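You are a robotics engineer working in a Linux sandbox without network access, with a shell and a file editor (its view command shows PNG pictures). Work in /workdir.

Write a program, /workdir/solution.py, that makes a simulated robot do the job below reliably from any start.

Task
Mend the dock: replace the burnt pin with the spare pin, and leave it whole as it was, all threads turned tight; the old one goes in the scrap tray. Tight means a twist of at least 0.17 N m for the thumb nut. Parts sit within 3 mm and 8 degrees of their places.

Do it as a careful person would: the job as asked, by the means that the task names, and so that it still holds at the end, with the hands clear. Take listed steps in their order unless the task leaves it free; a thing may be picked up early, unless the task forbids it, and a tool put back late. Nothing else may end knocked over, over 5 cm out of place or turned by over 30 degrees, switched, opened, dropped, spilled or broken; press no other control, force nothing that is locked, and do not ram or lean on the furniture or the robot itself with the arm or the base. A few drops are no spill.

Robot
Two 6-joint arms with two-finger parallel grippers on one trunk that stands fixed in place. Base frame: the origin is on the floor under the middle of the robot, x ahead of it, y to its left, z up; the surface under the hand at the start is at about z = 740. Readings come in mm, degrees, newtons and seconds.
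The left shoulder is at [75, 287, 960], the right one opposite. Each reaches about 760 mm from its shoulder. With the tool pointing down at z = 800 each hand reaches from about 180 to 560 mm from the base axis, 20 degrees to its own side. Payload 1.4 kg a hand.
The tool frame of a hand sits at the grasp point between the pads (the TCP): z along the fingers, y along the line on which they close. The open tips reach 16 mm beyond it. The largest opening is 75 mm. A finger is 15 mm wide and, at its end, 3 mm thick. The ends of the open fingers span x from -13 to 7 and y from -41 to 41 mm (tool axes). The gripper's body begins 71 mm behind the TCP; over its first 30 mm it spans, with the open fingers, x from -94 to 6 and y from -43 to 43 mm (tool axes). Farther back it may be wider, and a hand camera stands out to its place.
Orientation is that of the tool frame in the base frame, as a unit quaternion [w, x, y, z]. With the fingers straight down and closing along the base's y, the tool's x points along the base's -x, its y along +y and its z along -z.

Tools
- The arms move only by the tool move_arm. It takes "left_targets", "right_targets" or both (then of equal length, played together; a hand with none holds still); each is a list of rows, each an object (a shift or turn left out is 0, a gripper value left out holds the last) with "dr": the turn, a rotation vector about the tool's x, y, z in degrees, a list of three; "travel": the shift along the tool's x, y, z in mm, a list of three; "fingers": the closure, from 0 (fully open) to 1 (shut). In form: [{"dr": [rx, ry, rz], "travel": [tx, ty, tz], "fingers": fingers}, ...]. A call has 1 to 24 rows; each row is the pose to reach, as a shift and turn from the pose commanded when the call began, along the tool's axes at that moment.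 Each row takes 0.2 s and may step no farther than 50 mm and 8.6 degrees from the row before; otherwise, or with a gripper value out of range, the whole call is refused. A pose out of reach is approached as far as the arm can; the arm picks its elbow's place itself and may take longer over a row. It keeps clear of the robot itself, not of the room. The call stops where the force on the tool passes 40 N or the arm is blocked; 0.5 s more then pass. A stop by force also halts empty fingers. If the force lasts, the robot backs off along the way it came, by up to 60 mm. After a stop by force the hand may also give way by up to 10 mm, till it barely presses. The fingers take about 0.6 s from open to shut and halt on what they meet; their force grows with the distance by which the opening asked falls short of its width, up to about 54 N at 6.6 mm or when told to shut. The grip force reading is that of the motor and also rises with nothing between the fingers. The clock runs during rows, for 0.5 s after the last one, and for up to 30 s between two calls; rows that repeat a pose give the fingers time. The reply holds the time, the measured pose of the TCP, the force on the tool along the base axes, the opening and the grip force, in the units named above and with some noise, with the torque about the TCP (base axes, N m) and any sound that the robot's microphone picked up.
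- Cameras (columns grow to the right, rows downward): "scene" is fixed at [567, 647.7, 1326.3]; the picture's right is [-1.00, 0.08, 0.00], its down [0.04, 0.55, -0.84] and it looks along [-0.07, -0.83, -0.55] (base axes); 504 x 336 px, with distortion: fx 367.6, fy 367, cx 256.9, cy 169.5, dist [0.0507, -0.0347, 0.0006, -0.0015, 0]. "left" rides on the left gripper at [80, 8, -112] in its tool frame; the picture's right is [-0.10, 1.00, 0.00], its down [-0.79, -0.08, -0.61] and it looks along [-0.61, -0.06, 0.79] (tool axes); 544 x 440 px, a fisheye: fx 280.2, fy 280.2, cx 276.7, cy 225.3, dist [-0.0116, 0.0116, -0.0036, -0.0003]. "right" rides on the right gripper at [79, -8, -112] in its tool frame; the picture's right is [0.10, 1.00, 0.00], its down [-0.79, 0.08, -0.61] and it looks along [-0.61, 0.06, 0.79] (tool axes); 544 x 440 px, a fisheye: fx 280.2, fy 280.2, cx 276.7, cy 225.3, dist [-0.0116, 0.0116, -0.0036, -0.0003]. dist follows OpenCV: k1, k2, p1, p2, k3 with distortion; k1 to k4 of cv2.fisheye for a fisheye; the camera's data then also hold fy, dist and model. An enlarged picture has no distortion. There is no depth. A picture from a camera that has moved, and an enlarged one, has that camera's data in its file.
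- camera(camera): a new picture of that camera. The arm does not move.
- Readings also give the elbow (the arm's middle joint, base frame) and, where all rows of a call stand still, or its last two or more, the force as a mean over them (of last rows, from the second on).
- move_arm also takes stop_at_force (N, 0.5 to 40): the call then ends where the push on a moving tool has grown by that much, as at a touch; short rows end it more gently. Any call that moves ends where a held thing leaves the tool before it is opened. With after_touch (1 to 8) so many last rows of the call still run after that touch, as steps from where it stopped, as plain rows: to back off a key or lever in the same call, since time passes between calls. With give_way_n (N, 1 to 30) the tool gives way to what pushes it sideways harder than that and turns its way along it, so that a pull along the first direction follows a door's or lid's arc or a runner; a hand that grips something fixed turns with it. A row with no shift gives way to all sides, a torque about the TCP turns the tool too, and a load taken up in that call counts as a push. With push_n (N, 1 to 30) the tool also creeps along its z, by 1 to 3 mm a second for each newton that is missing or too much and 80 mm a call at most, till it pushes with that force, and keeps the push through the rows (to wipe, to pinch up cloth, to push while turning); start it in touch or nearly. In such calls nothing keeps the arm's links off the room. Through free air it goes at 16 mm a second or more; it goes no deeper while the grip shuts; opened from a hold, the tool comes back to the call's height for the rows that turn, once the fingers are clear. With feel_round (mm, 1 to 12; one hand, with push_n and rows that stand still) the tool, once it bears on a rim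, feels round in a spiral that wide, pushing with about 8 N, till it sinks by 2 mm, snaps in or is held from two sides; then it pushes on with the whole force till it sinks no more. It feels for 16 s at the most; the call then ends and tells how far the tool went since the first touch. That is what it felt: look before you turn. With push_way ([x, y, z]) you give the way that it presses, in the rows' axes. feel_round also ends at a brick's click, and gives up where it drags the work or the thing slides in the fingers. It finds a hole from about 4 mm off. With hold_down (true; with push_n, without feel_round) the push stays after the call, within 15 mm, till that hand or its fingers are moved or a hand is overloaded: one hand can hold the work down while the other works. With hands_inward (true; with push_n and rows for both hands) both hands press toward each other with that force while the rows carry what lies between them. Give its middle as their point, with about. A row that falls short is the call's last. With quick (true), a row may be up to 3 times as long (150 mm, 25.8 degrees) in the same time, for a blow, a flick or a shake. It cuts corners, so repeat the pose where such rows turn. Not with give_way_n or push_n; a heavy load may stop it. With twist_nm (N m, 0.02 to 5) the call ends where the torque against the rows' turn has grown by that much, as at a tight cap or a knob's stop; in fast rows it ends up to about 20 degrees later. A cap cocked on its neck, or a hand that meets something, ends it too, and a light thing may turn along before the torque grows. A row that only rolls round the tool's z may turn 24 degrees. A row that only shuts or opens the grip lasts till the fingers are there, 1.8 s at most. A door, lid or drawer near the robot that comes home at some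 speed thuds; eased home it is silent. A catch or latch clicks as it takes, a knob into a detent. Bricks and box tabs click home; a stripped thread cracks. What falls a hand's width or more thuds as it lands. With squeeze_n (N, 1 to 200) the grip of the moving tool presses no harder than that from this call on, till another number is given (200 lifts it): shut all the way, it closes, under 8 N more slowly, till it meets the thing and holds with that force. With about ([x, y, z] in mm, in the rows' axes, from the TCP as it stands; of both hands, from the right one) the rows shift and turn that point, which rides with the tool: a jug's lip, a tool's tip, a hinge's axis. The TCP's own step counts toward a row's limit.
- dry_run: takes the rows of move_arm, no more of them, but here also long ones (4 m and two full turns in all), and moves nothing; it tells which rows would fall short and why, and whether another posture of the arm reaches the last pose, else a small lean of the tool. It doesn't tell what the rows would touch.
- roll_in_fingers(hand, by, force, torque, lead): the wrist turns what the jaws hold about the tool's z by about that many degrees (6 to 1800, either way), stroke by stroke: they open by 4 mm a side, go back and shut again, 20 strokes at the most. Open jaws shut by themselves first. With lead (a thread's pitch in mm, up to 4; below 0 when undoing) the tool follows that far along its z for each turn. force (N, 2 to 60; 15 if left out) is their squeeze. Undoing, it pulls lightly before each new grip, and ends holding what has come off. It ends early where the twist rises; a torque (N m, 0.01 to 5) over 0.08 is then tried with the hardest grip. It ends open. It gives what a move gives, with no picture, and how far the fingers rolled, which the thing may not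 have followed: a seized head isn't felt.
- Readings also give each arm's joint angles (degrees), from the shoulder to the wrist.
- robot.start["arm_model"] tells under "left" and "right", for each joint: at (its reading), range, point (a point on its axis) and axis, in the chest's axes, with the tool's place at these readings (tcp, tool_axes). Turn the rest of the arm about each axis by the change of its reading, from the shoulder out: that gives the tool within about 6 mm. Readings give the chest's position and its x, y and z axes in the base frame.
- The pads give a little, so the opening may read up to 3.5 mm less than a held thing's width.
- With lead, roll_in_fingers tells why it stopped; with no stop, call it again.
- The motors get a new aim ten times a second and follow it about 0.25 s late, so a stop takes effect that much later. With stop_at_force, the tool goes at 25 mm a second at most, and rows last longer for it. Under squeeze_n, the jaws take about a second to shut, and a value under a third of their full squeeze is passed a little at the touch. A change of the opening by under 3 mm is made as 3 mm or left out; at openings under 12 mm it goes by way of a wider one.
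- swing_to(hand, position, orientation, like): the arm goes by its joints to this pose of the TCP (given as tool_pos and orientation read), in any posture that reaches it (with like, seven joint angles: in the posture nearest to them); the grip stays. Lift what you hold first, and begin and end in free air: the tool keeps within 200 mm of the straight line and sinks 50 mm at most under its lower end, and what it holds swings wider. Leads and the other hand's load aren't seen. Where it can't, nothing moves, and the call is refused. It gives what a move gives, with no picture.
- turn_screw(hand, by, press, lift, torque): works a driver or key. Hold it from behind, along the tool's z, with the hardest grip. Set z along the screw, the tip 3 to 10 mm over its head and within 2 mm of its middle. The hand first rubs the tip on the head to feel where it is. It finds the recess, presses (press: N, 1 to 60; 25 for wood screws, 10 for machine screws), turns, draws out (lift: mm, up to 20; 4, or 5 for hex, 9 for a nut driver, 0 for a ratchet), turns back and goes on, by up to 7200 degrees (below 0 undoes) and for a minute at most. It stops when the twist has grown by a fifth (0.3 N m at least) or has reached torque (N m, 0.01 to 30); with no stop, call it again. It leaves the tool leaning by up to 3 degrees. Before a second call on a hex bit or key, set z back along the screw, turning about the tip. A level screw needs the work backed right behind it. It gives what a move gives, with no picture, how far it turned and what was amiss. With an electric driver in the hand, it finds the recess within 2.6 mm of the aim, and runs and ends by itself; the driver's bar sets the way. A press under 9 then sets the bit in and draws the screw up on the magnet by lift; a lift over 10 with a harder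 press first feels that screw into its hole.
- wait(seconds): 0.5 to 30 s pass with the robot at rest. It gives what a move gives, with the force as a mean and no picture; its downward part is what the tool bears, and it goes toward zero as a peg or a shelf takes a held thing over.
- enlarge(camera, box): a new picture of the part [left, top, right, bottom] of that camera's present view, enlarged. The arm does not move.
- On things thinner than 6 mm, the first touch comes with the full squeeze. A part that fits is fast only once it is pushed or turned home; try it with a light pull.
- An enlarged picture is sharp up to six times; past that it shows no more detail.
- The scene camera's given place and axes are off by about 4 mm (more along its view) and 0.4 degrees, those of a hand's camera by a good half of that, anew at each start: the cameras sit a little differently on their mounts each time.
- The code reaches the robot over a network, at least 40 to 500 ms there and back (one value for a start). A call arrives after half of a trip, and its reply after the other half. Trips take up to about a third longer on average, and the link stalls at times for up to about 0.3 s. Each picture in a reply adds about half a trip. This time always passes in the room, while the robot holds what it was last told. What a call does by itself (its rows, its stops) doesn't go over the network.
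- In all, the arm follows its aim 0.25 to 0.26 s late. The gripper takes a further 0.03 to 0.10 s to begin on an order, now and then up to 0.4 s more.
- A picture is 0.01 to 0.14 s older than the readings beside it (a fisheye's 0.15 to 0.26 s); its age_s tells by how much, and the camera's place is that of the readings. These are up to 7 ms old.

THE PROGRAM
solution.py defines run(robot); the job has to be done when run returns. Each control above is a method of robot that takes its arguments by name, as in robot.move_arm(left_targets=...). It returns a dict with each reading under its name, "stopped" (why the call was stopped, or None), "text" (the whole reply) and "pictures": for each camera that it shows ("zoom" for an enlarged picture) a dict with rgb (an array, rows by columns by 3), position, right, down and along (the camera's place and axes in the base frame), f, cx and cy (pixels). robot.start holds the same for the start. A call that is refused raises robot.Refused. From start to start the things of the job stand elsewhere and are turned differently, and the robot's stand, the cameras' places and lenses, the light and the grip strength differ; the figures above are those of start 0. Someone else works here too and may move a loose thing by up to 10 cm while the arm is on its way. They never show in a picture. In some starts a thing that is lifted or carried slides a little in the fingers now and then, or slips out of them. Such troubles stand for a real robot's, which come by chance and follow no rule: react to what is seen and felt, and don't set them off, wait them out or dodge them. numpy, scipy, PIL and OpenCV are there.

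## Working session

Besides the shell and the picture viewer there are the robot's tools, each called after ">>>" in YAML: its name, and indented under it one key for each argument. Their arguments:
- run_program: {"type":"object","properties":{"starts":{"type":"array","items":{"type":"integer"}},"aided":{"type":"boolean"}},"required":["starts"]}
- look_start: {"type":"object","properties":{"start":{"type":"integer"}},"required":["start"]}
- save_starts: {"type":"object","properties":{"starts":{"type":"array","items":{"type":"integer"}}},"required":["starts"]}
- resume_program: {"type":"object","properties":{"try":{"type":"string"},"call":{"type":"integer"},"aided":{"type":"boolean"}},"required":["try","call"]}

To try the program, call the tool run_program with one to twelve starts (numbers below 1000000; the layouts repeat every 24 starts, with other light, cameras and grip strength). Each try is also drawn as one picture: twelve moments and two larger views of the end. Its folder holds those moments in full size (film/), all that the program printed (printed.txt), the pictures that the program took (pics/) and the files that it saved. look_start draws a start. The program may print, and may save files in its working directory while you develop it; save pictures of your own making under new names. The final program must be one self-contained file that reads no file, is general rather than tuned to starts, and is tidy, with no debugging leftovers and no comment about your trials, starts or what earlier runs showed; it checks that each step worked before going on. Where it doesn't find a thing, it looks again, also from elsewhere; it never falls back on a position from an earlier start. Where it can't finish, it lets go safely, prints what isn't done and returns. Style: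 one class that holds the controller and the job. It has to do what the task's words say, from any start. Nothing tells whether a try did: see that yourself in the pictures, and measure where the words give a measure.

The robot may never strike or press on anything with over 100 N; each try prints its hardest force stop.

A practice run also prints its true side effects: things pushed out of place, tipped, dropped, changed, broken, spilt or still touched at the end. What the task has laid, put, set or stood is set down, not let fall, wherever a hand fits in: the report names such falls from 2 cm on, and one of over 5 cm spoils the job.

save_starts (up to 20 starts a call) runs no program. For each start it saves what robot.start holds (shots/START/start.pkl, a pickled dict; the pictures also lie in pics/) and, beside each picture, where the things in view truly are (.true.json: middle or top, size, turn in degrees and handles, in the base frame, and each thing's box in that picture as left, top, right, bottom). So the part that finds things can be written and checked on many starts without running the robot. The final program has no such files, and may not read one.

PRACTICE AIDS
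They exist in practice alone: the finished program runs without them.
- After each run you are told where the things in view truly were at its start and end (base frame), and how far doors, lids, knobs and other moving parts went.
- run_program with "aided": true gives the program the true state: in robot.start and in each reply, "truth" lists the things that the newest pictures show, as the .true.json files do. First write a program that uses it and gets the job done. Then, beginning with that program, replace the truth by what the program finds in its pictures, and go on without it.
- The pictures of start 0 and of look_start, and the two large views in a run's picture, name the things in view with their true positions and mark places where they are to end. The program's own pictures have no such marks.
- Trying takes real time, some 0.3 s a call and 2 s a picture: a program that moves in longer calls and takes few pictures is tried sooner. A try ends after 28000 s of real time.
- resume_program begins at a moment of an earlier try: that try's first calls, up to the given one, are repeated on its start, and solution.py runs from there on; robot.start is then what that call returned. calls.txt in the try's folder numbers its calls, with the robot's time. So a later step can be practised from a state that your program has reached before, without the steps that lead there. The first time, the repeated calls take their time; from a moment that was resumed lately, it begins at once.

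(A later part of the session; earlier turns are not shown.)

```bash
cd /workdir; cat src/a_geo.py
```

```text
"""Mends the charger dock: takes it apart, swaps the burnt pin for the spare and builds it up again.

Solid models of the parts are fitted to the pictures of the hand cameras. The fixed base of the dock tells
where a hand truly is, and each part is measured before it is taken, in the fingers, and once it is down.
Lengths are in mm, angles in degrees, and poses are 4 x 4 matrices or stacks of them.
"""
from contextlib import suppress
from functools import lru_cache
from itertools import product
from types import SimpleNamespace as Record

import cv2
import numpy as np
from scipy.spatial import ConvexHull
from scipy.spatial.transform import Rotation

# ---------------------------------------------------------------- poses

UP = np.array([0.0, 0.0, 1.0])
DOWN = np.diag([-1.0, 1.0, -1.0])
FAR = 1e6


def size(vectors):
    return np.linalg.norm(vectors, axis=-1)


def unit(vectors):
    return vectors / (size(vectors)[..., None] + 1e-12)


def turn(vectors):
    vectors = np.array(vectors, float)
    return Rotation.from_rotvec(vectors.reshape(-1, 3), degrees=True).as_matrix().reshape(vectors.shape + (3,))


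def turn_of(matrices):
    return Rotation.from_matrix(np.array(matrices).reshape(-1, 3, 3)).as_rotvec(True).reshape(matrices.shape[:-1])


def pose(rotation=np.eye(3), position=(0, 0, 0)):
    result = np.zeros(np.broadcast_shapes(np.shape(rotation)[:-2], np.shape(position)[:-1]) + (4, 4))
    result[..., :3, :3], result[..., :3, 3], result[..., 3, 3] = rotation, position, 1.0
    return result


def frame_of(axes, position=(0, 0, 0)):
    return pose(Rotation.from_matrix(np.array(axes, float).T).as_matrix(), position)


def shift(x=0.0, y=0.0, z=0.0):
    return pose(position=np.stack(np.broadcast_arrays(x, y, z), -1))


def spin(yaw):
    return pose(turn(np.multiply.outer(yaw, UP)))


def twist(six):
    return pose(turn(np.asarray(six)[..., 3:]), np.asarray(six)[..., :3])


def twist_of(transform):
    return np.concatenate([transform[..., :3, 3], turn_of(transform[..., :3, :3])], -1)


def inv(transform):
    return np.linalg.inv(transform)


def apply(transform, points):
    return np.asarray(points, float) @ np.swapaxes(transform[..., :3, :3], -1, -2) + (
        transform[..., None, :3, 3] if transform.ndim > 2 else transform[:3, 3])


def offset(first, second):
    """The shift and turn, along the base axes, that lead from the second pose to the first."""
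    rotation = first[..., :3, :3] @ np.swapaxes(second[..., :3, :3], -1, -2)
    return np.concatenate([first[..., :3, 3] - second[..., :3, 3], turn_of(rotation)], -1)


def displaced(transform, six):
    return pose(turn(six[..., 3:]) @ transform[..., :3, :3], transform[..., :3, 3] + six[..., :3])


def carry_over(transform):
    """Maps a small motion in the axes of a frame to the same motion in the axes it is placed in."""
    rotation, (x, y, z) = transform[:3, :3], transform[:3, 3]
    lever = np.radians(np.array([[0, -z, y], [z, 0, -x], [-y, x, 0]]) @ rotation)
    return np.block([[rotation, lever], [np.zeros((3, 3)), rotation]])


def aim(heading, lean):
    """Rotation of the tool: fingers down, their tips leaning towards the heading."""
    return turn(np.multiply.outer(heading, UP)) @ turn(np.multiply.outer(lean, (0, -1, 0))) @ DOWN


def bearing(vectors):
    return np.degrees(np.arctan2(vectors[..., 1], vectors[..., 0]))


def wrap(angle):
    return (angle + 180.0) % 360.0 - 180.0


def angle_between(first, second):
    return np.degrees(np.arccos(np.clip((first * second).sum(-1), -1, 1)))


def ramp(value, zero, one):
    return np.clip((value - zero) / (one - zero), 0, 1)


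def meet(eye, ways, height):
    """Where rays from the place of a pose come down to a height."""
    return eye[:3, 3] + ways * (height - eye[2, 3]) / np.minimum(ways[..., 2:], -1e-3)


def grid(*axes):
    return [part.ravel() for part in np.meshgrid(*axes, indexing="ij")]


# ---------------------------------------------------------------- solids; a body is a shape with a pose

MAT, PALE, ORANGE, DARK, RED, BRASS, BLUE, OTHER = range(8)


def hull(corners, colour):
    """A convex solid of one colour, given by its corners."""
    corners = np.array(corners, float)
    found = ConvexHull(corners)
    planes = found.equations[np.unique(found.equations.round(4), axis=0, return_index=True)[1]]
    corners = corners[found.vertices]
    on = np.abs(corners @ planes[:, :3].T + planes[:, 3]) < 1e-2
    lines = [(corners[i], corners[j]) for i in range(len(corners)) for j in range(i) if (on[i] & on[j]).sum() >= 2]
    return Record(round=False, colour=colour, planes=planes, lines=lines, centre=corners.mean(0),
                  radius=size(corners - corners.mean(0)).max())


def block(xs, ys, zs, colour, bevel=0.0):
    corners = []
    for cuts in bevel * (1 - np.eye(3)):
        corners += zip(*grid(*[(low + cut, high - cut) for (low, high), cut in zip((xs, ys, zs), cuts)]))
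    return hull(corners, colour)


def lathe(profile, colour, y=0.0):
    """A solid of revolution about an upright axis, given by its convex (radius, height) profile."""
    profile, at = np.array(profile, float), np.array([0.0, y, 0.0])
    planes, heights = ConvexHull(profile).equations, profile[:, 1]
    return Record(round=True, colour=colour, profile=profile, at=at, planes=planes[np.abs(planes[:, 1:]).sum(1) > 1e-6],
                  sides=[(a, b) for a, b in zip(profile, np.roll(profile, -1, 0)) if a[0] + b[0] > 0],
                  centre=at + UP * (heights.min() + heights.max()) / 2,
                  radius=np.hypot(profile[:, 0].max(), np.ptp(heights) / 2))


def rod(radius, low, high, colour, y=0.0, bevel=0.0):
    top = [(radius, high - bevel), (radius - bevel, high)] if bevel else [(radius, high)]
    return lathe([(0, low), (radius, low), *top, (0, high)], colour, y)


def shape_of(*solids):
    points = np.vstack([outline(solid, solid.centre + (FAR, 0, 0), 3.0)[0] for solid in solids])
    centre = (points.min(0) + points.max(0)) / 2
    return Record(solids=solids, points=points, centre=centre, radius=size(points - centre).max())


def outline(solid, eye, step):
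    """Points on the edges of a solid and on its contour as seen from the eye, with their tangents."""
    points, tangents, lines = [np.zeros((0, 3))], [np.zeros((0, 3))], [] if solid.round else solid.lines
    if solid.round:
        x, y, z = eye - solid.at
        for (r0, z0), (r1, z1) in solid.sides:
            cosine = (r0 + (r1 - r0) / (z1 - z0) * (z - z0)) / (np.hypot(x, y) + 1e-9) if z1 != z0 else 1.0
            for sign in (-1, 1) if abs(cosine) < 1 else ():
                angle = np.arctan2(y, x) + sign * np.arccos(cosine)
                out = np.array([np.cos(angle), np.sin(angle), 0.0])
                lines.append((solid.at + out * r0 + UP * z0, solid.at + out * r1 + UP * z1))
        for radius, height in solid.profile[solid.profile[:, 0] > 0]:
            angle = np.linspace(0, 2 * np.pi, max(8, int(2 * np.pi * radius / step)), endpoint=False)
            points.append(solid.at + UP * height + radius * np.c_[np.cos(angle), np.sin(angle), 0 * angle])
            tangents.append(np.c_[-np.sin(angle), np.cos(angle), 0 * angle])
    for start, end in lines:
        count = int(size(end - start) / step + 0.3)
        points.append(start + np.outer((np.arange(count) + 0.5) / max(count, 1), end - start))
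        tangents.append(np.tile(unit(end - start), (count, 1)))
    return np.vstack(points), np.vstack(tangents)


def hit_hull(solid, eye, rays):
    slope = rays @ solid.planes[:, :3].T
    reach = -(solid.planes[:, :3] @ eye + solid.planes[:, 3]) / np.where(np.abs(slope) < 1e-12, 1e-12, slope)
    enter, leave = np.where(slope < 0, reach, -FAR).max(1), np.where(slope >= 0, reach, FAR).min(1)
    return np.where((enter < leave) & (enter > 0), enter, FAR)


def hit_lathe(solid, eye, rays):
    eye, best = eye - solid.at, np.full(len(rays), FAR)
    across, along, away = size(rays[:, :2]) ** 2, rays[:, :2] @ eye[:2], eye[:2] @ eye[:2]
    rise = np.where(np.abs(rays[:, 2]) < 1e-9, 1e-9, rays[:, 2])
    for (r0, z0), (r1, z1) in solid.sides:
        if z0 == z1:
            reach = (z0 - eye[2]) / rise
            square = away + reach * (2 * along + reach * across)
            good = (reach > 0) & (square >= min(r0, r1) ** 2) & (square <= max(r0, r1) ** 2)
            best = np.where(good & (reach < best), reach, best)
            continue
        slope = (r1 - r0) / (z1 - z0)
        base = r0 + slope * (eye[2] - z0)
        a, b = across - (slope * rise) ** 2 + 1e-12, along - base * slope * rise
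        disc = b * b - a * (away - base * base)
        for sign in (-1, 1):
            reach = (-b + sign * np.sqrt(np.maximum(disc, 0))) / a
            height = eye[2] + reach * rise
            good = (disc > 0) & (reach > 0) & (height >= min(z0, z1)) & (height <= max(z0, z1))
            best = np.where(good & (reach < best), reach, best)
    return best


def cast(bodies, rays):
    """Distance and colour of what rays from the origin meet first."""
    depth, colour = np.full(len(rays), FAR), np.full(len(rays), MAT)
    for shape, placed in bodies:
        eye, local = inv(placed)[:3, 3], rays @ placed[:3, :3]
        for solid in shape.solids:
            centre = solid.centre - eye
            near = np.flatnonzero(centre @ centre - (local @ centre) ** 2 < solid.radius ** 2 + 1e-3)
            if len(near):
                reach = (hit_lathe if solid.round else hit_hull)(solid, eye, local[near])
                closer = reach < depth[near]
                depth[near[closer]], colour[near[closer]] = reach[closer], solid.colour
    return depth, colour


def distance(shape, points, limit):
    """A lower bound of the distance from each point to a shape, up to the limit."""
    result = np.full(points.shape[:-1], float(limit))
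    close = size(points - shape.centre) < shape.radius + limit
    points, best = points[close], result[close]
    for solid in shape.solids:
        near = np.flatnonzero(size(points - solid.centre) < solid.radius + limit)
        local = np.c_[size((points[near] - solid.at)[:, :2]), points[near, 2]] if solid.round else points[near]
        best[near] = np.minimum(best[near], (local @ solid.planes[:, :-1].T + solid.planes[:, -1]).max(1))
    result[close] = best
    return result


def room(shape, poses, bodies, limit):
    """For each pose of a shape, how far it keeps from the bodies, up to the limit."""
    result = np.full(len(poses), float(limit))
    for other, placed in bodies:
        relative = inv(placed) @ poses
        near = size(apply(relative, [shape.centre])[:, 0] - other.centre) < shape.radius + other.radius + limit
        for mover, fixed, poses_in in ((shape, other, relative[near]), (other, shape, inv(relative[near]))):
            result[near] = np.minimum(result[near], distance(fixed, apply(poses_in, mover.points), limit).min(1))
    return result


# ---------------------------------------------------------------- pictures

def picture_of(data, whole=None):
    """A picture with its lens, and for each pixel how well it fits each colour; whole is what it enlarges."""
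    rgb = np.asarray(data["rgb"]).astype(np.float32)
    axes = frame_of([data["right"], data["down"], data["along"]])[:3, :3]
    smooth = cv2.GaussianBlur(rgb, (0, 0), 0.7)
    logs = np.log(smooth + 8)
    warm, yellow, bright = logs[..., 0] - logs[..., 1], logs[..., 1] - logs[..., 2], smooth.mean(2)
    mat = (warm < -0.17) & (yellow > 0.05) & (bright > 45)
    if whole:
        tint = whole.tint
    elif mat.sum() > 2000:
        tint = np.median(warm[mat]) + 0.30, np.median(yellow[mat]) - 0.14, np.median(bright[mat])
    else:
        tint = 0.0, 0.04, 100.0
    warm, yellow, bright = warm - tint[0], yellow - tint[1], bright / tint[2]
    cool, blue = ramp(warm, -0.12, -0.2), ramp(yellow, -0.15, -0.35)
    grey = (1 - cool) * ramp(warm, 0.3, 0.18)
    brown = ramp(warm, 0.1, 0.18) * ramp(warm, 0.75, 0.55) * ramp(yellow, 0.34, 0.24)
    colours = np.stack([
        cool * (1 - blue) * ramp(bright, 0.2, 0.35),
        grey * ramp(bright, 0.55, 0.8),
        ramp(warm, 0.18, 0.32) * ramp(yellow, 0.25, 0.42) * ramp(bright, 0.25, 0.4),
        np.maximum(np.maximum(grey, brown) * ramp(bright, 0.85, 0.6), ramp(bright, 0.33, 0.25) * ramp(warm, 0.45, 0.3)),
        ramp(warm, 0.35, 0.6) * ramp(yellow, 0.42, 0.28),
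        ramp(yellow, 0.2, 0.4) * ramp(warm, 0.7, 0.5),
        cool * blue]).astype(np.float32)
    return Record(rgb=rgb, colours=colours, tint=tint, axes=axes, turned=whole.axes.T @ axes if whole else np.eye(3),
                  fisheye=data["dist"] if data.get("model") == "fisheye" else None, corner=np.array(rgb.shape[1::-1]),
                  focal=np.array([data["f"], data.get("fy", data["f"])]), centre=np.array([data["cx"], data["cy"]]))


def project(picture, points):
    """Pixels of points given in the frame of the camera."""
    x, y, z = np.moveaxis(points @ picture.turned, -1, 0)
    scale = 1 / np.maximum(z, 1e-3)
    if picture.fisheye is not None:
        out = np.hypot(x, y) + 1e-9
        angle = np.minimum(np.arctan2(out, z), 1.5)
        scale = angle * np.polyval([*picture.fisheye[::-1], 1], angle ** 2) / out
    return np.stack([x * scale, y * scale], -1) * picture.focal + picture.centre


def rays_of(picture, pixels):
    """Directions of pixels of a whole, fisheye picture."""
    flat = (pixels - picture.centre) / picture.focal
    angle = size(flat)
    for _ in range(4):
        angle = size(flat) / np.polyval([*picture.fisheye[::-1], 1], angle ** 2)
    return np.c_[unit(flat) * np.sin(angle)[:, None], np.cos(angle)]


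def inside(picture, pixels, margin):
    good = ((pixels >= margin) & (pixels <= picture.corner - 1 - margin)).all(-1)
    return good if picture.fisheye is None else good & (size(pixels - picture.centre) < 1.07 * picture.focal[0] - margin)


def likeness(picture, colour, pixels, beside=None):
    """How well pixels fit a colour. Next to another colour, whatever differs from that may pass for the mat."""
    column, row = np.moveaxis(np.clip(np.rint(pixels), 0, picture.corner - 1).astype(int), -1, 0)
    value = picture.colours[colour, row, column]
    if beside is None:
        return value
    return np.maximum(value, (colour == MAT) * 0.7 * (1 - picture.colours[beside, row, column]))


# ---------------------------------------------------------------- fitting shapes to pictures

def edges_of(picture, shape, placed, others):
    """The borders between two colours that a body should show in a picture, as points of its shape."""
    eye, focal = inv(placed)[:3, 3], picture.focal[0]
    found = [outline(solid, eye, min(5 * size(solid.centre - eye) / focal, solid.radius / 4))
             for solid in shape.solids if solid.colour != OTHER]
    points, tangents = (np.vstack(part) for part in zip(*found))
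    keep = inside(picture, project(picture, apply(placed, points)), 6)
    points, tangents, seen = points[keep], tangents[keep], apply(placed, points[keep])
    across = unit(np.cross(seen, tangents @ placed[:3, :3].T)) * size(seen)[:, None] / focal
    rays = unit(np.concatenate([seen + across * pixels for pixels in (-3.0, -0.05, 0.05, 3.0)]))
    depth, colour = (part.reshape(4, -1) for part in cast([(shape, placed), *others], rays))
    keep = ((np.abs(depth[1:3].min(0) - size(seen)) < 1.0 + 0.002 * size(seen)) & (colour[1] != colour[2])
            & (colour[0] == colour[1]) & (colour[2] == colour[3]) & (colour != OTHER).all(0))
    return Record(picture=picture, points=points[keep], across=across[keep] @ placed[:3, :3],
                  before=colour[1, keep], after=colour[2, keep])


def edge_score(edges, poses, gap):
    """For each pose, the share of the edges that have their two colours on their two sides."""
    total = 1.0
    for side, colour, beside in ((-gap, edges.before, edges.after), (gap, edges.after, edges.before)):
        pixels = project(edges.picture, apply(poses, edges.points + side * edges.across))
        total = total * likeness(edges.picture, colour, pixels, beside)
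    return total.sum(1) / (len(edges.points) + 3)


def edge_offsets(edges, placed, reach):
    """How far across each edge the picture shows it (pixels), how sure that is, and how it moves with the pose."""
    picture = edges.picture
    at = project(picture, apply(placed, edges.points))
    normal = unit(project(picture, apply(placed, edges.points + edges.across)) - at)
    slopes = ((project(picture, apply(placed @ twist(0.01 * np.eye(6)), edges.points)) - at) * normal).sum(2).T * 100
    steps = np.arange(-reach - 4, reach + 4.1, 0.5)
    line, along = at[:, None] + normal[:, None] * steps[:, None], normal[:, None, ::-1] * (1, -1)
    before = likeness(picture, edges.before[:, None], line, edges.after[:, None])
    after = likeness(picture, edges.after[:, None], line, edges.before[:, None])
    rgb = sum(cv2.remap(picture.rgb, (line + along * k).astype(np.float32), None, cv2.INTER_LINEAR,
                        borderMode=cv2.BORDER_REPLICATE) for k in (-1.2, 0, 1.2)) / 3
    match = (before[:, 2:-14] + before[:, 4:-12]) * (after[:, 12:-4] + after[:, 14:-2]) / 4
    change = unit(rgb[:, 12:-4] - rgb[:, 4:-12])
    steep = ((rgb[:, 9:-7] - rgb[:, 7:-9]) * change).sum(2)
    merit = match * np.sqrt(np.maximum(steep, 0)) * np.exp(-0.5 * (steps[8:-8] / (reach + 1)) ** 2)
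    rows, best = np.arange(len(at)), merit.argmax(1)
    rise = np.diff((rgb[rows[:, None], best[:, None] + np.arange(3, 13)] * change[rows, best, None]).sum(2), axis=1)
    rise = np.maximum(rise - 0.3 * rise.max(1, keepdims=True), 0) + 1e-6
    found = steps[best + 8] + (rise * (np.arange(9) - 4.5)).sum(1) / rise.sum(1) * 0.5
    sure = ramp(match[rows, best], 0.15, 0.6) * ramp(steep[rows, best], 1.5, 6.0)
    return found, sure * inside(picture, at + normal * found[:, None], 4), slopes


def spread(*deviations):
    return np.diag(np.square(np.array(deviations, float)))


def level_spread(placed, across, height, tilt, yaw):
    """A covariance that is given along the base axes, in the axes of a pose."""
    into = np.kron(np.eye(2), placed[:3, :3].T)
    return into @ spread(across, across, height, tilt, tilt, yaw) @ into.T


def align(picture, bodies, covariance, others, tries=300):
    """Moves bodies as one to where their edges best meet the picture; gives the score and the first one's pose."""
    first, random = bodies[0][1], np.random.default_rng(0)
    parts = [(edges_of(picture, *body, [*bodies[:i], *bodies[i + 1:], *others]), inv(first) @ body[1])
             for i, body in enumerate(bodies)]
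    weights = np.array([len(edges.points) + 1e-6 for edges, _ in parts])
    pixels = max(1.0, 0.5 * picture.focal[0] / size(first[:3, 3]))
    for scale, gap in ((1.3, 6), (0.5, 4), (0.2, 3), (0.08, 1.7)):
        moves = random.multivariate_normal(np.zeros(6), covariance * scale ** 2, tries)
        moves[0] = 0
        poses = first @ twist(moves)
        scores = weights @ [edge_score(edges, poses @ local, gap * pixels) for edges, local in parts] / weights.sum()
        first = poses[scores.argmax()]
    return scores.max(), first


def fit(pictures, shape, guess, covariance, others, start, riders=(), reaches=(9, 5, 3, 2)):
    """Refines the pose of a shape in the camera's frame; riders are bodies that sit on it with a little play."""
    shapes = [shape] + [rider for rider, _ in riders]
    guesses = [guess] + [local for _, local in riders]
    poses = [start] + guesses[1:]
    prior = np.diag(np.tile([0.7, 0.7, 0.15, 0.15, 0.15, 0.5], len(shapes)) ** -2.0)
    prior[:6, :6] = inv(covariance)
    for reach in reaches:
        bodies = list(zip(shapes, [poses[0]] + [poses[0] @ local for local in poses[1:]]))
        parts = [(np.zeros(0), np.zeros(0), np.zeros((0, len(prior))))]
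        for i, body in enumerate(bodies):
            for picture in pictures:
                edges = edges_of(picture, *body, [*bodies[:i], *bodies[i + 1:], *others])
                if len(edges.points):
                    found, sure, own = edge_offsets(edges, body[1], reach)
                    slopes = np.zeros((len(own), len(prior)))
                    slopes[:, :6] = own @ carry_over(inv(body[1]) @ poses[0])
                    slopes[:, 6 * i:6 * i + 6] = own
                    parts.append((found, sure, slopes))
        found, sure, slopes = (np.concatenate(part) for part in zip(*parts))
        away, step = twist_of(inv(np.array(guesses)) @ poses).ravel(), np.zeros(len(prior))
        for width in np.geomspace(reach + 1.0, max(0.7, reach / 5), 6):
            weighted = slopes.T * sure / (1 + ((found - slopes @ step) / width) ** 2) ** 2
            information = prior + weighted @ slopes
            step = np.linalg.solve(information, weighted @ found - prior @ away)
        poses = list(poses @ twist(step.reshape(-1, 6)))
    count = int(((np.abs(found - slopes @ step) < 1.3) & (sure > 0.3)).sum())
    return Record(pose=poses[0], riders=poses[1:], count=count, expected=len(found), share=count / (len(found) + 3),
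                  covariance=inv(information)[:6, :6])


def match(pictures, shape, guess, covariance, others, riders=()):
    """Finds a shape near a guess, first in the whole picture and then also in its enlargements."""
    start = align(pictures[0], [(shape, guess)] + [(rider, guess @ local) for rider, local in riders], covariance, others)[1]
    found = fit(pictures[:1], shape, guess, covariance, others, start, riders, (6, 3, 2))
    return fit(pictures, shape, guess, covariance, others, found.pose, riders) if pictures[1:] else found
```

```bash
cd /workdir; cat src/b_arm.py src/c_things.py
```

```text
# ---------------------------------------------------------------- the arms

JOINTS = [0, 1, 3, 4, 5, 6]
ELBOW, WRIST = 2, 3
PER_ROW = np.array([4.0, 3.0, 5.0, 6.0, 6.0, 20.0])
REMAINDER = spread(2.0, 2.0, 1.6, 0.3, 0.3, 0.3)
STAND = (200.0, 890.0)
PAD = np.array([-1.0, 0.0, 10.0])


@lru_cache(None)
def gripper(width, colour=OTHER, margin=0.0):
    solids = [block((-94, 9), (-45 - width / 2, 45 + width / 2), (-230, -55), OTHER),
              block((68, 104), (-22, 22), (-140, -103), OTHER)]
    for side in (-1, 1):
        sections = [[(x, side * (width / 2 + y), z) for x, y in (
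            (front + margin, -margin), (back - margin, -margin), (front + margin, thick + margin), (back, 3 + margin))]
            for z, front, back, thick in ((16 + margin, 6, -6.4, 2.95), (-11.7, 6.15, -27.1, 7.7), (-55, 7, -69, 25))]
        solids += [hull(sections[0] + sections[1], colour), hull(sections[1] + sections[2], colour)]
    return shape_of(*solids)


def read_pose(reading, name):
    return pose(Rotation.from_quat(np.roll(reading[name + "_orientation"], -1)).as_matrix(), reading[name + "_tool_pos"])


def arm_of(name, start):
    """An arm's joints, with a Kalman filter for the difference between its readings and its true pose.

    The state holds six joint offsets, a shift of the whole arm, and a remainder that is
    valid only near the place of the last look. The lead is how far the command runs ahead of the soft arm."""
    model, camera, read = start["arm_model"][name], start["pictures"][name], read_pose(start, name)
    chest = frame_of(start["chest axes"], start["chest position"])
    covariance = spread(5, 1, 1, 4, 4, 4, 30, 30, 15, *[0] * 6)
    covariance[9:, 9:] = REMAINDER
    return Record(name=name, home=np.array(model["at"])[JOINTS], range=np.array(model["range"])[JOINTS],
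                  tool=chest @ frame_of(model["tool_axes"], model["tcp"]),
                  points=apply(chest, np.array(model["point"])[JOINTS]),
                  axes=unit(np.array(model["axis"])[JOINTS] @ chest[:3, :3].T),
                  mount=inv(read) @ frame_of([camera[axis] for axis in ("right", "down", "along")], camera["position"]),
                  state=np.zeros(15), covariance=covariance, anchor=read, command=read, lead=np.zeros(6),
                  calibrated=False)


def links(arm, joints):
    """The tool's pose as it is read at these joint angles, and how it moves with each joint (base axes)."""
    total, points, axes = pose(position=0 * joints[..., :3]), [], []
    rotations = np.moveaxis(turn(arm.axes * (joints - arm.home)[..., None]), -3, 0)
    for point, axis, rotation in zip(arm.points, arm.axes, rotations):
        points.append(total[..., :3, :3] @ point + total[..., :3, 3])
        axes.append(total[..., :3, :3] @ axis)
        total = total @ pose(rotation, point - rotation @ point)
    tool, points, axes = total @ arm.tool, np.stack(points, -2), np.stack(axes, -2)
    moves = np.concatenate([np.radians(np.cross(axes, tool[..., None, :3, 3] - points)), axes], -1)
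    return tool, np.swapaxes(moves, -1, -2)


def solve(arm, goals, seeds, limits):
    """Joint angles for poses of the tool as it is read, and how far they miss them."""
    stack, weight = goals.shape[:-2], np.array([1, 1, 1, 3, 3, 3.0])
    joints = np.broadcast_to(seeds, stack + (6,)).reshape(-1, 6).copy()
    goals, misses, busy = goals.reshape(-1, 4, 4), np.zeros(len(joints)), np.arange(len(joints))
    for _ in range(30):
        if not len(busy):
            break
        tools, moves = links(arm, joints[busy])
        miss, moves = offset(goals[busy], tools) * weight, moves * weight[:, None]
        across = np.swapaxes(moves, 1, 2)
        step = np.linalg.solve(across @ moves + 0.02 * np.eye(6), across @ miss[..., None])[..., 0]
        ahead = np.clip(joints[busy] + step / np.maximum(1, np.abs(step).max(1, keepdims=True) / 20), *limits.T)
        moving = np.abs(ahead - joints[busy]).max(1) > 0.004
        joints[busy], misses[busy] = ahead, size(miss)
        busy = busy[moving]
    return joints.reshape(stack + (6,)), misses.reshape(stack)


def nearness(arm, tools):
    away = (tools - arm.anchor)[..., :3, :]
    return np.exp(-((size(away[..., 3]) + 150 * size(away[..., 2])) / 170) ** 2)[..., None]


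def rough_pose(arm, joints):
    return shift(*arm.state[6:9]) @ links(arm, joints + arm.state[:6])[0]


def true_pose(arm, joints):
    tools = rough_pose(arm, joints)
    return displaced(tools, arm.state[9:] * nearness(arm, tools))


def radial(arm, points):
    """The heading from an arm's shoulder to points."""
    return bearing(points - arm.points[0] - arm.state[6:9])


def swivel(arm, tools):
    """How far the heading of the tool is turned from the radial one."""
    return wrap(bearing(tools[..., :3, 1]) - 90 - radial(arm, tools[..., :3, 3]))


def joints_for(arm, goals, margin=1.5):
    """The joint readings at which the tool truly has these poses, and how far they miss them."""
    rough = shift(*-arm.state[6:9]) @ displaced(goals, -arm.state[9:] * nearness(arm, goals))
    limits = arm.range + arm.state[:6, None] + margin * np.outer([1, 1, 4, 1, 1, 1], [1, -1])
    seeds = arm.home + np.zeros(goals.shape[:-2] + (6,))
    seeds[..., 0] += arm.axes[0, 2] * wrap(radial(arm, goals[..., :3, 3]) - radial(arm, arm.tool[:3, 3]))
    seeds[..., 5] += arm.axes[5, 2] * (swivel(arm, goals) - swivel(arm, arm.tool))
    joints, misses = solve(arm, rough, np.clip(seeds, *limits.T), limits)
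    return joints - arm.state[:6], misses


def strain(arm, tools):
    """How badly poses suit an arm: infinite out of reach, and high where it is stretched, folded or twisted."""
    joints, misses = joints_for(arm, tools, 2.5)
    lean = np.degrees(np.arcsin(np.clip(np.cross(tools[..., :3, 1], UP)[..., None, :] @ tools[..., :3, 2:3], -1, 1)))
    cost = (2 * ramp(joints[..., ELBOW], 60, 10) ** 2 + ramp(joints[..., ELBOW], 110, 150)
            + 0.5 * ramp(joints[..., WRIST], 80, 86) + (swivel(arm, tools) / 150) ** 2 + ((lean[..., 0, 0] - 15) / 35) ** 2)
    back = apply(tools, np.array([(80, 0, -112), (-94, 0, -100)]))
    return np.where((misses < 0.3) & ((back[..., 0] > STAND[0]) | (back[..., 2] > STAND[1])).all(-1), cost, np.inf)


def state_slopes(arm, joints):
    """How the tool moves, in its own axes, with each part of the filter's state."""
    tool, moves = links(arm, joints + arm.state[:6])
    return np.kron(np.eye(2), tool[:3, :3].T) @ np.c_[moves, np.eye(6, 3), np.eye(6)]


def predict(arm, joints, noise):
    """Carries the filter to these readings; gives the covariance of the tool's pose in its own axes."""
    tool = rough_pose(arm, joints)
    keep = np.r_[np.ones(9), np.repeat(nearness(arm, tool), 6)]
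    arm.state, arm.covariance, arm.anchor = arm.state * keep, arm.covariance * np.outer(keep, keep), tool
    arm.covariance[9:, 9:] += REMAINDER * (1 + noise - keep[-1] ** 2)
    slopes = state_slopes(arm, joints)
    return slopes @ arm.covariance @ slopes.T


def correct(arm, joints, tool, covariance):
    """Takes over a pose of the tool that was fitted with what predict gave as its prior."""
    slopes = state_slopes(arm, joints)
    gain = arm.covariance @ slopes.T @ inv(slopes @ arm.covariance @ slopes.T)
    arm.covariance = arm.covariance - gain @ slopes @ arm.covariance + gain @ covariance @ gain.T
    for _ in range(4):
        arm.state = arm.state + gain @ twist_of(inv(true_pose(arm, joints)) @ tool)
        arm.anchor = rough_pose(arm, joints)


def pad_at(points, heading, lean):
    """Tool poses with the middle of the pads over these points and the lowest fingertip level with them."""
    rotation = aim(heading, lean)
    drop = -(rotation @ (np.array([(6, 0, 16), (-6.4, 0, 16)]) - PAD).T)[..., 2, :].min(-1)
    return pose(rotation, points - rotation @ PAD + np.multiply.outer(drop, UP))


def paced(path, gentle=False):
    """Rows along a path of joint angles, as fast as the arm follows well; if gentle, with a slow start and end."""
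    rows = np.r_[0, np.cumsum((np.abs(np.diff(path, axis=0)) / PER_ROW).max(1) + 1e-6)]
    share = np.linspace(0, 1, int(min(1.4 * rows[-1] + 3 if gentle else rows[-1] + 1, 23)) + 1)[1:]
    share = share ** 2 * (3 - 2 * share) if gentle else share
    return np.array([np.interp(rows[-1] * share, rows, joint) for joint in path.T]).T


# ---------------------------------------------------------------- the things, each in a frame at its foot

TABLE = 740.0
STUD_Y, LIVE_Y = 72.0, -23.0
STUD_TOP, SOCKET_TOP, THREAD, PITCH = 82.0, 38.0, 6.0, 1.0
BASE_TOP, TRAY_FLOOR, BOARD_TOP = 22.0, 4.0, 8.0


def pin(colour, tip):
    return shape_of(rod(7, 0, 32, colour, bevel=1.0), rod(3, 32, 44, tip, bevel=1.2))


def post(y):
    angles, heights = grid(np.radians(np.arange(0, 360, 60)), (BASE_TOP, 54))
    return hull(np.c_[10 * np.cos(angles), y + 10 * np.sin(angles), heights], PALE), rod(3, 54, STUD_TOP, PALE, y, 1.0)


def socket(y):
    return lathe([(8.25, BASE_TOP), (10.5, BASE_TOP), (10.5, SOCKET_TOP), (8.25, SOCKET_TOP)], PALE, y)


DOCK = shape_of(block((-55, 55), (-100, 100), (0, 21.85), PALE, 1.25), *post(STUD_Y), *post(-STUD_Y),
                socket(0), socket(LIVE_Y))
BRIDGE = shape_of(block((-24, 24), (-86, 86), (0, 10), ORANGE))
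RING = shape_of(lathe([(45.9, 0), (53.95, 0), (53.95, 16.9), (51.9, 19), (48.9, 19), (45.9, 15)], DARK),
                *[block((-12, 12), ys, (0, 6), DARK, 0.5) for ys in ((-84, -50), (50, 84))])
NUT = shape_of(rod(12.48, 14, 25, DARK), rod(7, 0, 14, BRASS))
TRAY = shape_of(*[block(xs, (-51, 51), (0, 35), RED) for xs in ((-45, -42), (42, 45))],
                *[block((-41, 41), ys, (0, 35), RED) for ys in ((-55, -52), (52, 55))],
                block((-43, 43), (-53, 53), (0, TRAY_FLOOR), RED))

ROUND_ABOUT = spin(np.arange(0, 360, 15.0))
UPRIGHT = [np.eye(4)]


def lying(radius, length):
    return shift(-length / 2, 0, radius) @ twist([0, 0, 0, 0, 90, 0])


def thing_of(name, shape, colour, seat=None, entry=0.0, sites=None, sink=0.0, width=0.0, opening=0.0, rests=UPRIGHT):
    """A thing that can be moved.

    Its seat is its place in the dock, and it meets the dock at the height entry above that. Each site is a frame
    whose y is a line on which the fingers can close, with their tips lower by sink. Rests are the ways it can lie."""
    return Record(name=name, shape=shape, colour=colour, seat=seat, entry=entry, sites=sites, sink=sink, width=width,
                  opening=opening, rests=rests, round=all(solid.round for solid in shape.solids),
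                  pose=None, last=None, seated=False)


def pin_of(name, colour, tip, y):
    return thing_of(name, pin(colour, tip), colour, shift(0, y, BASE_TOP), SOCKET_TOP - BASE_TOP,
                    ROUND_ABOUT @ shift(z=25.5), 5.5, 14, 28, UPRIGHT + [lying(7, 44)])


def nut_of(y):
    return thing_of("thumb nut", NUT, DARK, shift(0, y, 70), STUD_TOP - 70, ROUND_ABOUT @ shift(z=20), 4.5, 24, 42,
                    UPRIGHT + [lying(12.5, 25), shift(z=25) @ twist([0, 0, 0, 0, 180, 0])])


def ring_of():
    sites = np.concatenate([ROUND_ABOUT @ shift(0, y, 12.5) for y in (-50, 50)])
    return thing_of("ring", RING, DARK, shift(z=64), STUD_TOP - 64, sites, 5, 7.5, 26)


def bridge_of():
    sites = np.concatenate([shift(0, np.arange(-60, 61, 15.0), 5) @ spin(yaw) for yaw in (-90, 90)])
    return thing_of("bridge", BRIDGE, ORANGE, shift(z=54), STUD_TOP - 54, sites, 3, 48, 68)


def grips_of(thing, placed):
    """The ways to grip a thing that lies so, as poses of the tool in its frame, and how far off its middle they are."""
    sites = placed @ thing.sites
    sites = sites[np.abs(sites[:, 2, 1]) < (0.13 if thing.round else 0.6)]
    index, leans = grid(np.arange(len(sites)), np.arange(-30, 46, 7.5))
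    points, ways = sites[index, :3, 3], sites[index, :3, 1]
    tools = pad_at(-thing.sink * UP, bearing(ways) - 90, leans)
    tools = pose(turn(np.degrees(np.cross(tools[:, :3, 1], ways))), points) @ tools
    return inv(placed) @ tools, size(np.cross(apply(placed, thing.shape.centre) - points, ways)[:, 2:])


def tilt_of(placed):
    return angle_between(placed[..., :3, 2], UP)


def levelled(placed):
    return shift(*placed[:2, 3], TABLE) @ spin(bearing(placed[:3, 1]) - 90)


def unspun(placed):
    """The same pose of a round thing, spun about its own axis till its y is level."""
    return placed @ spin(np.degrees(np.arctan2(placed[2, 1], placed[2, 0])) if tilt_of(placed) % 170 > 10 else 0.0)
```

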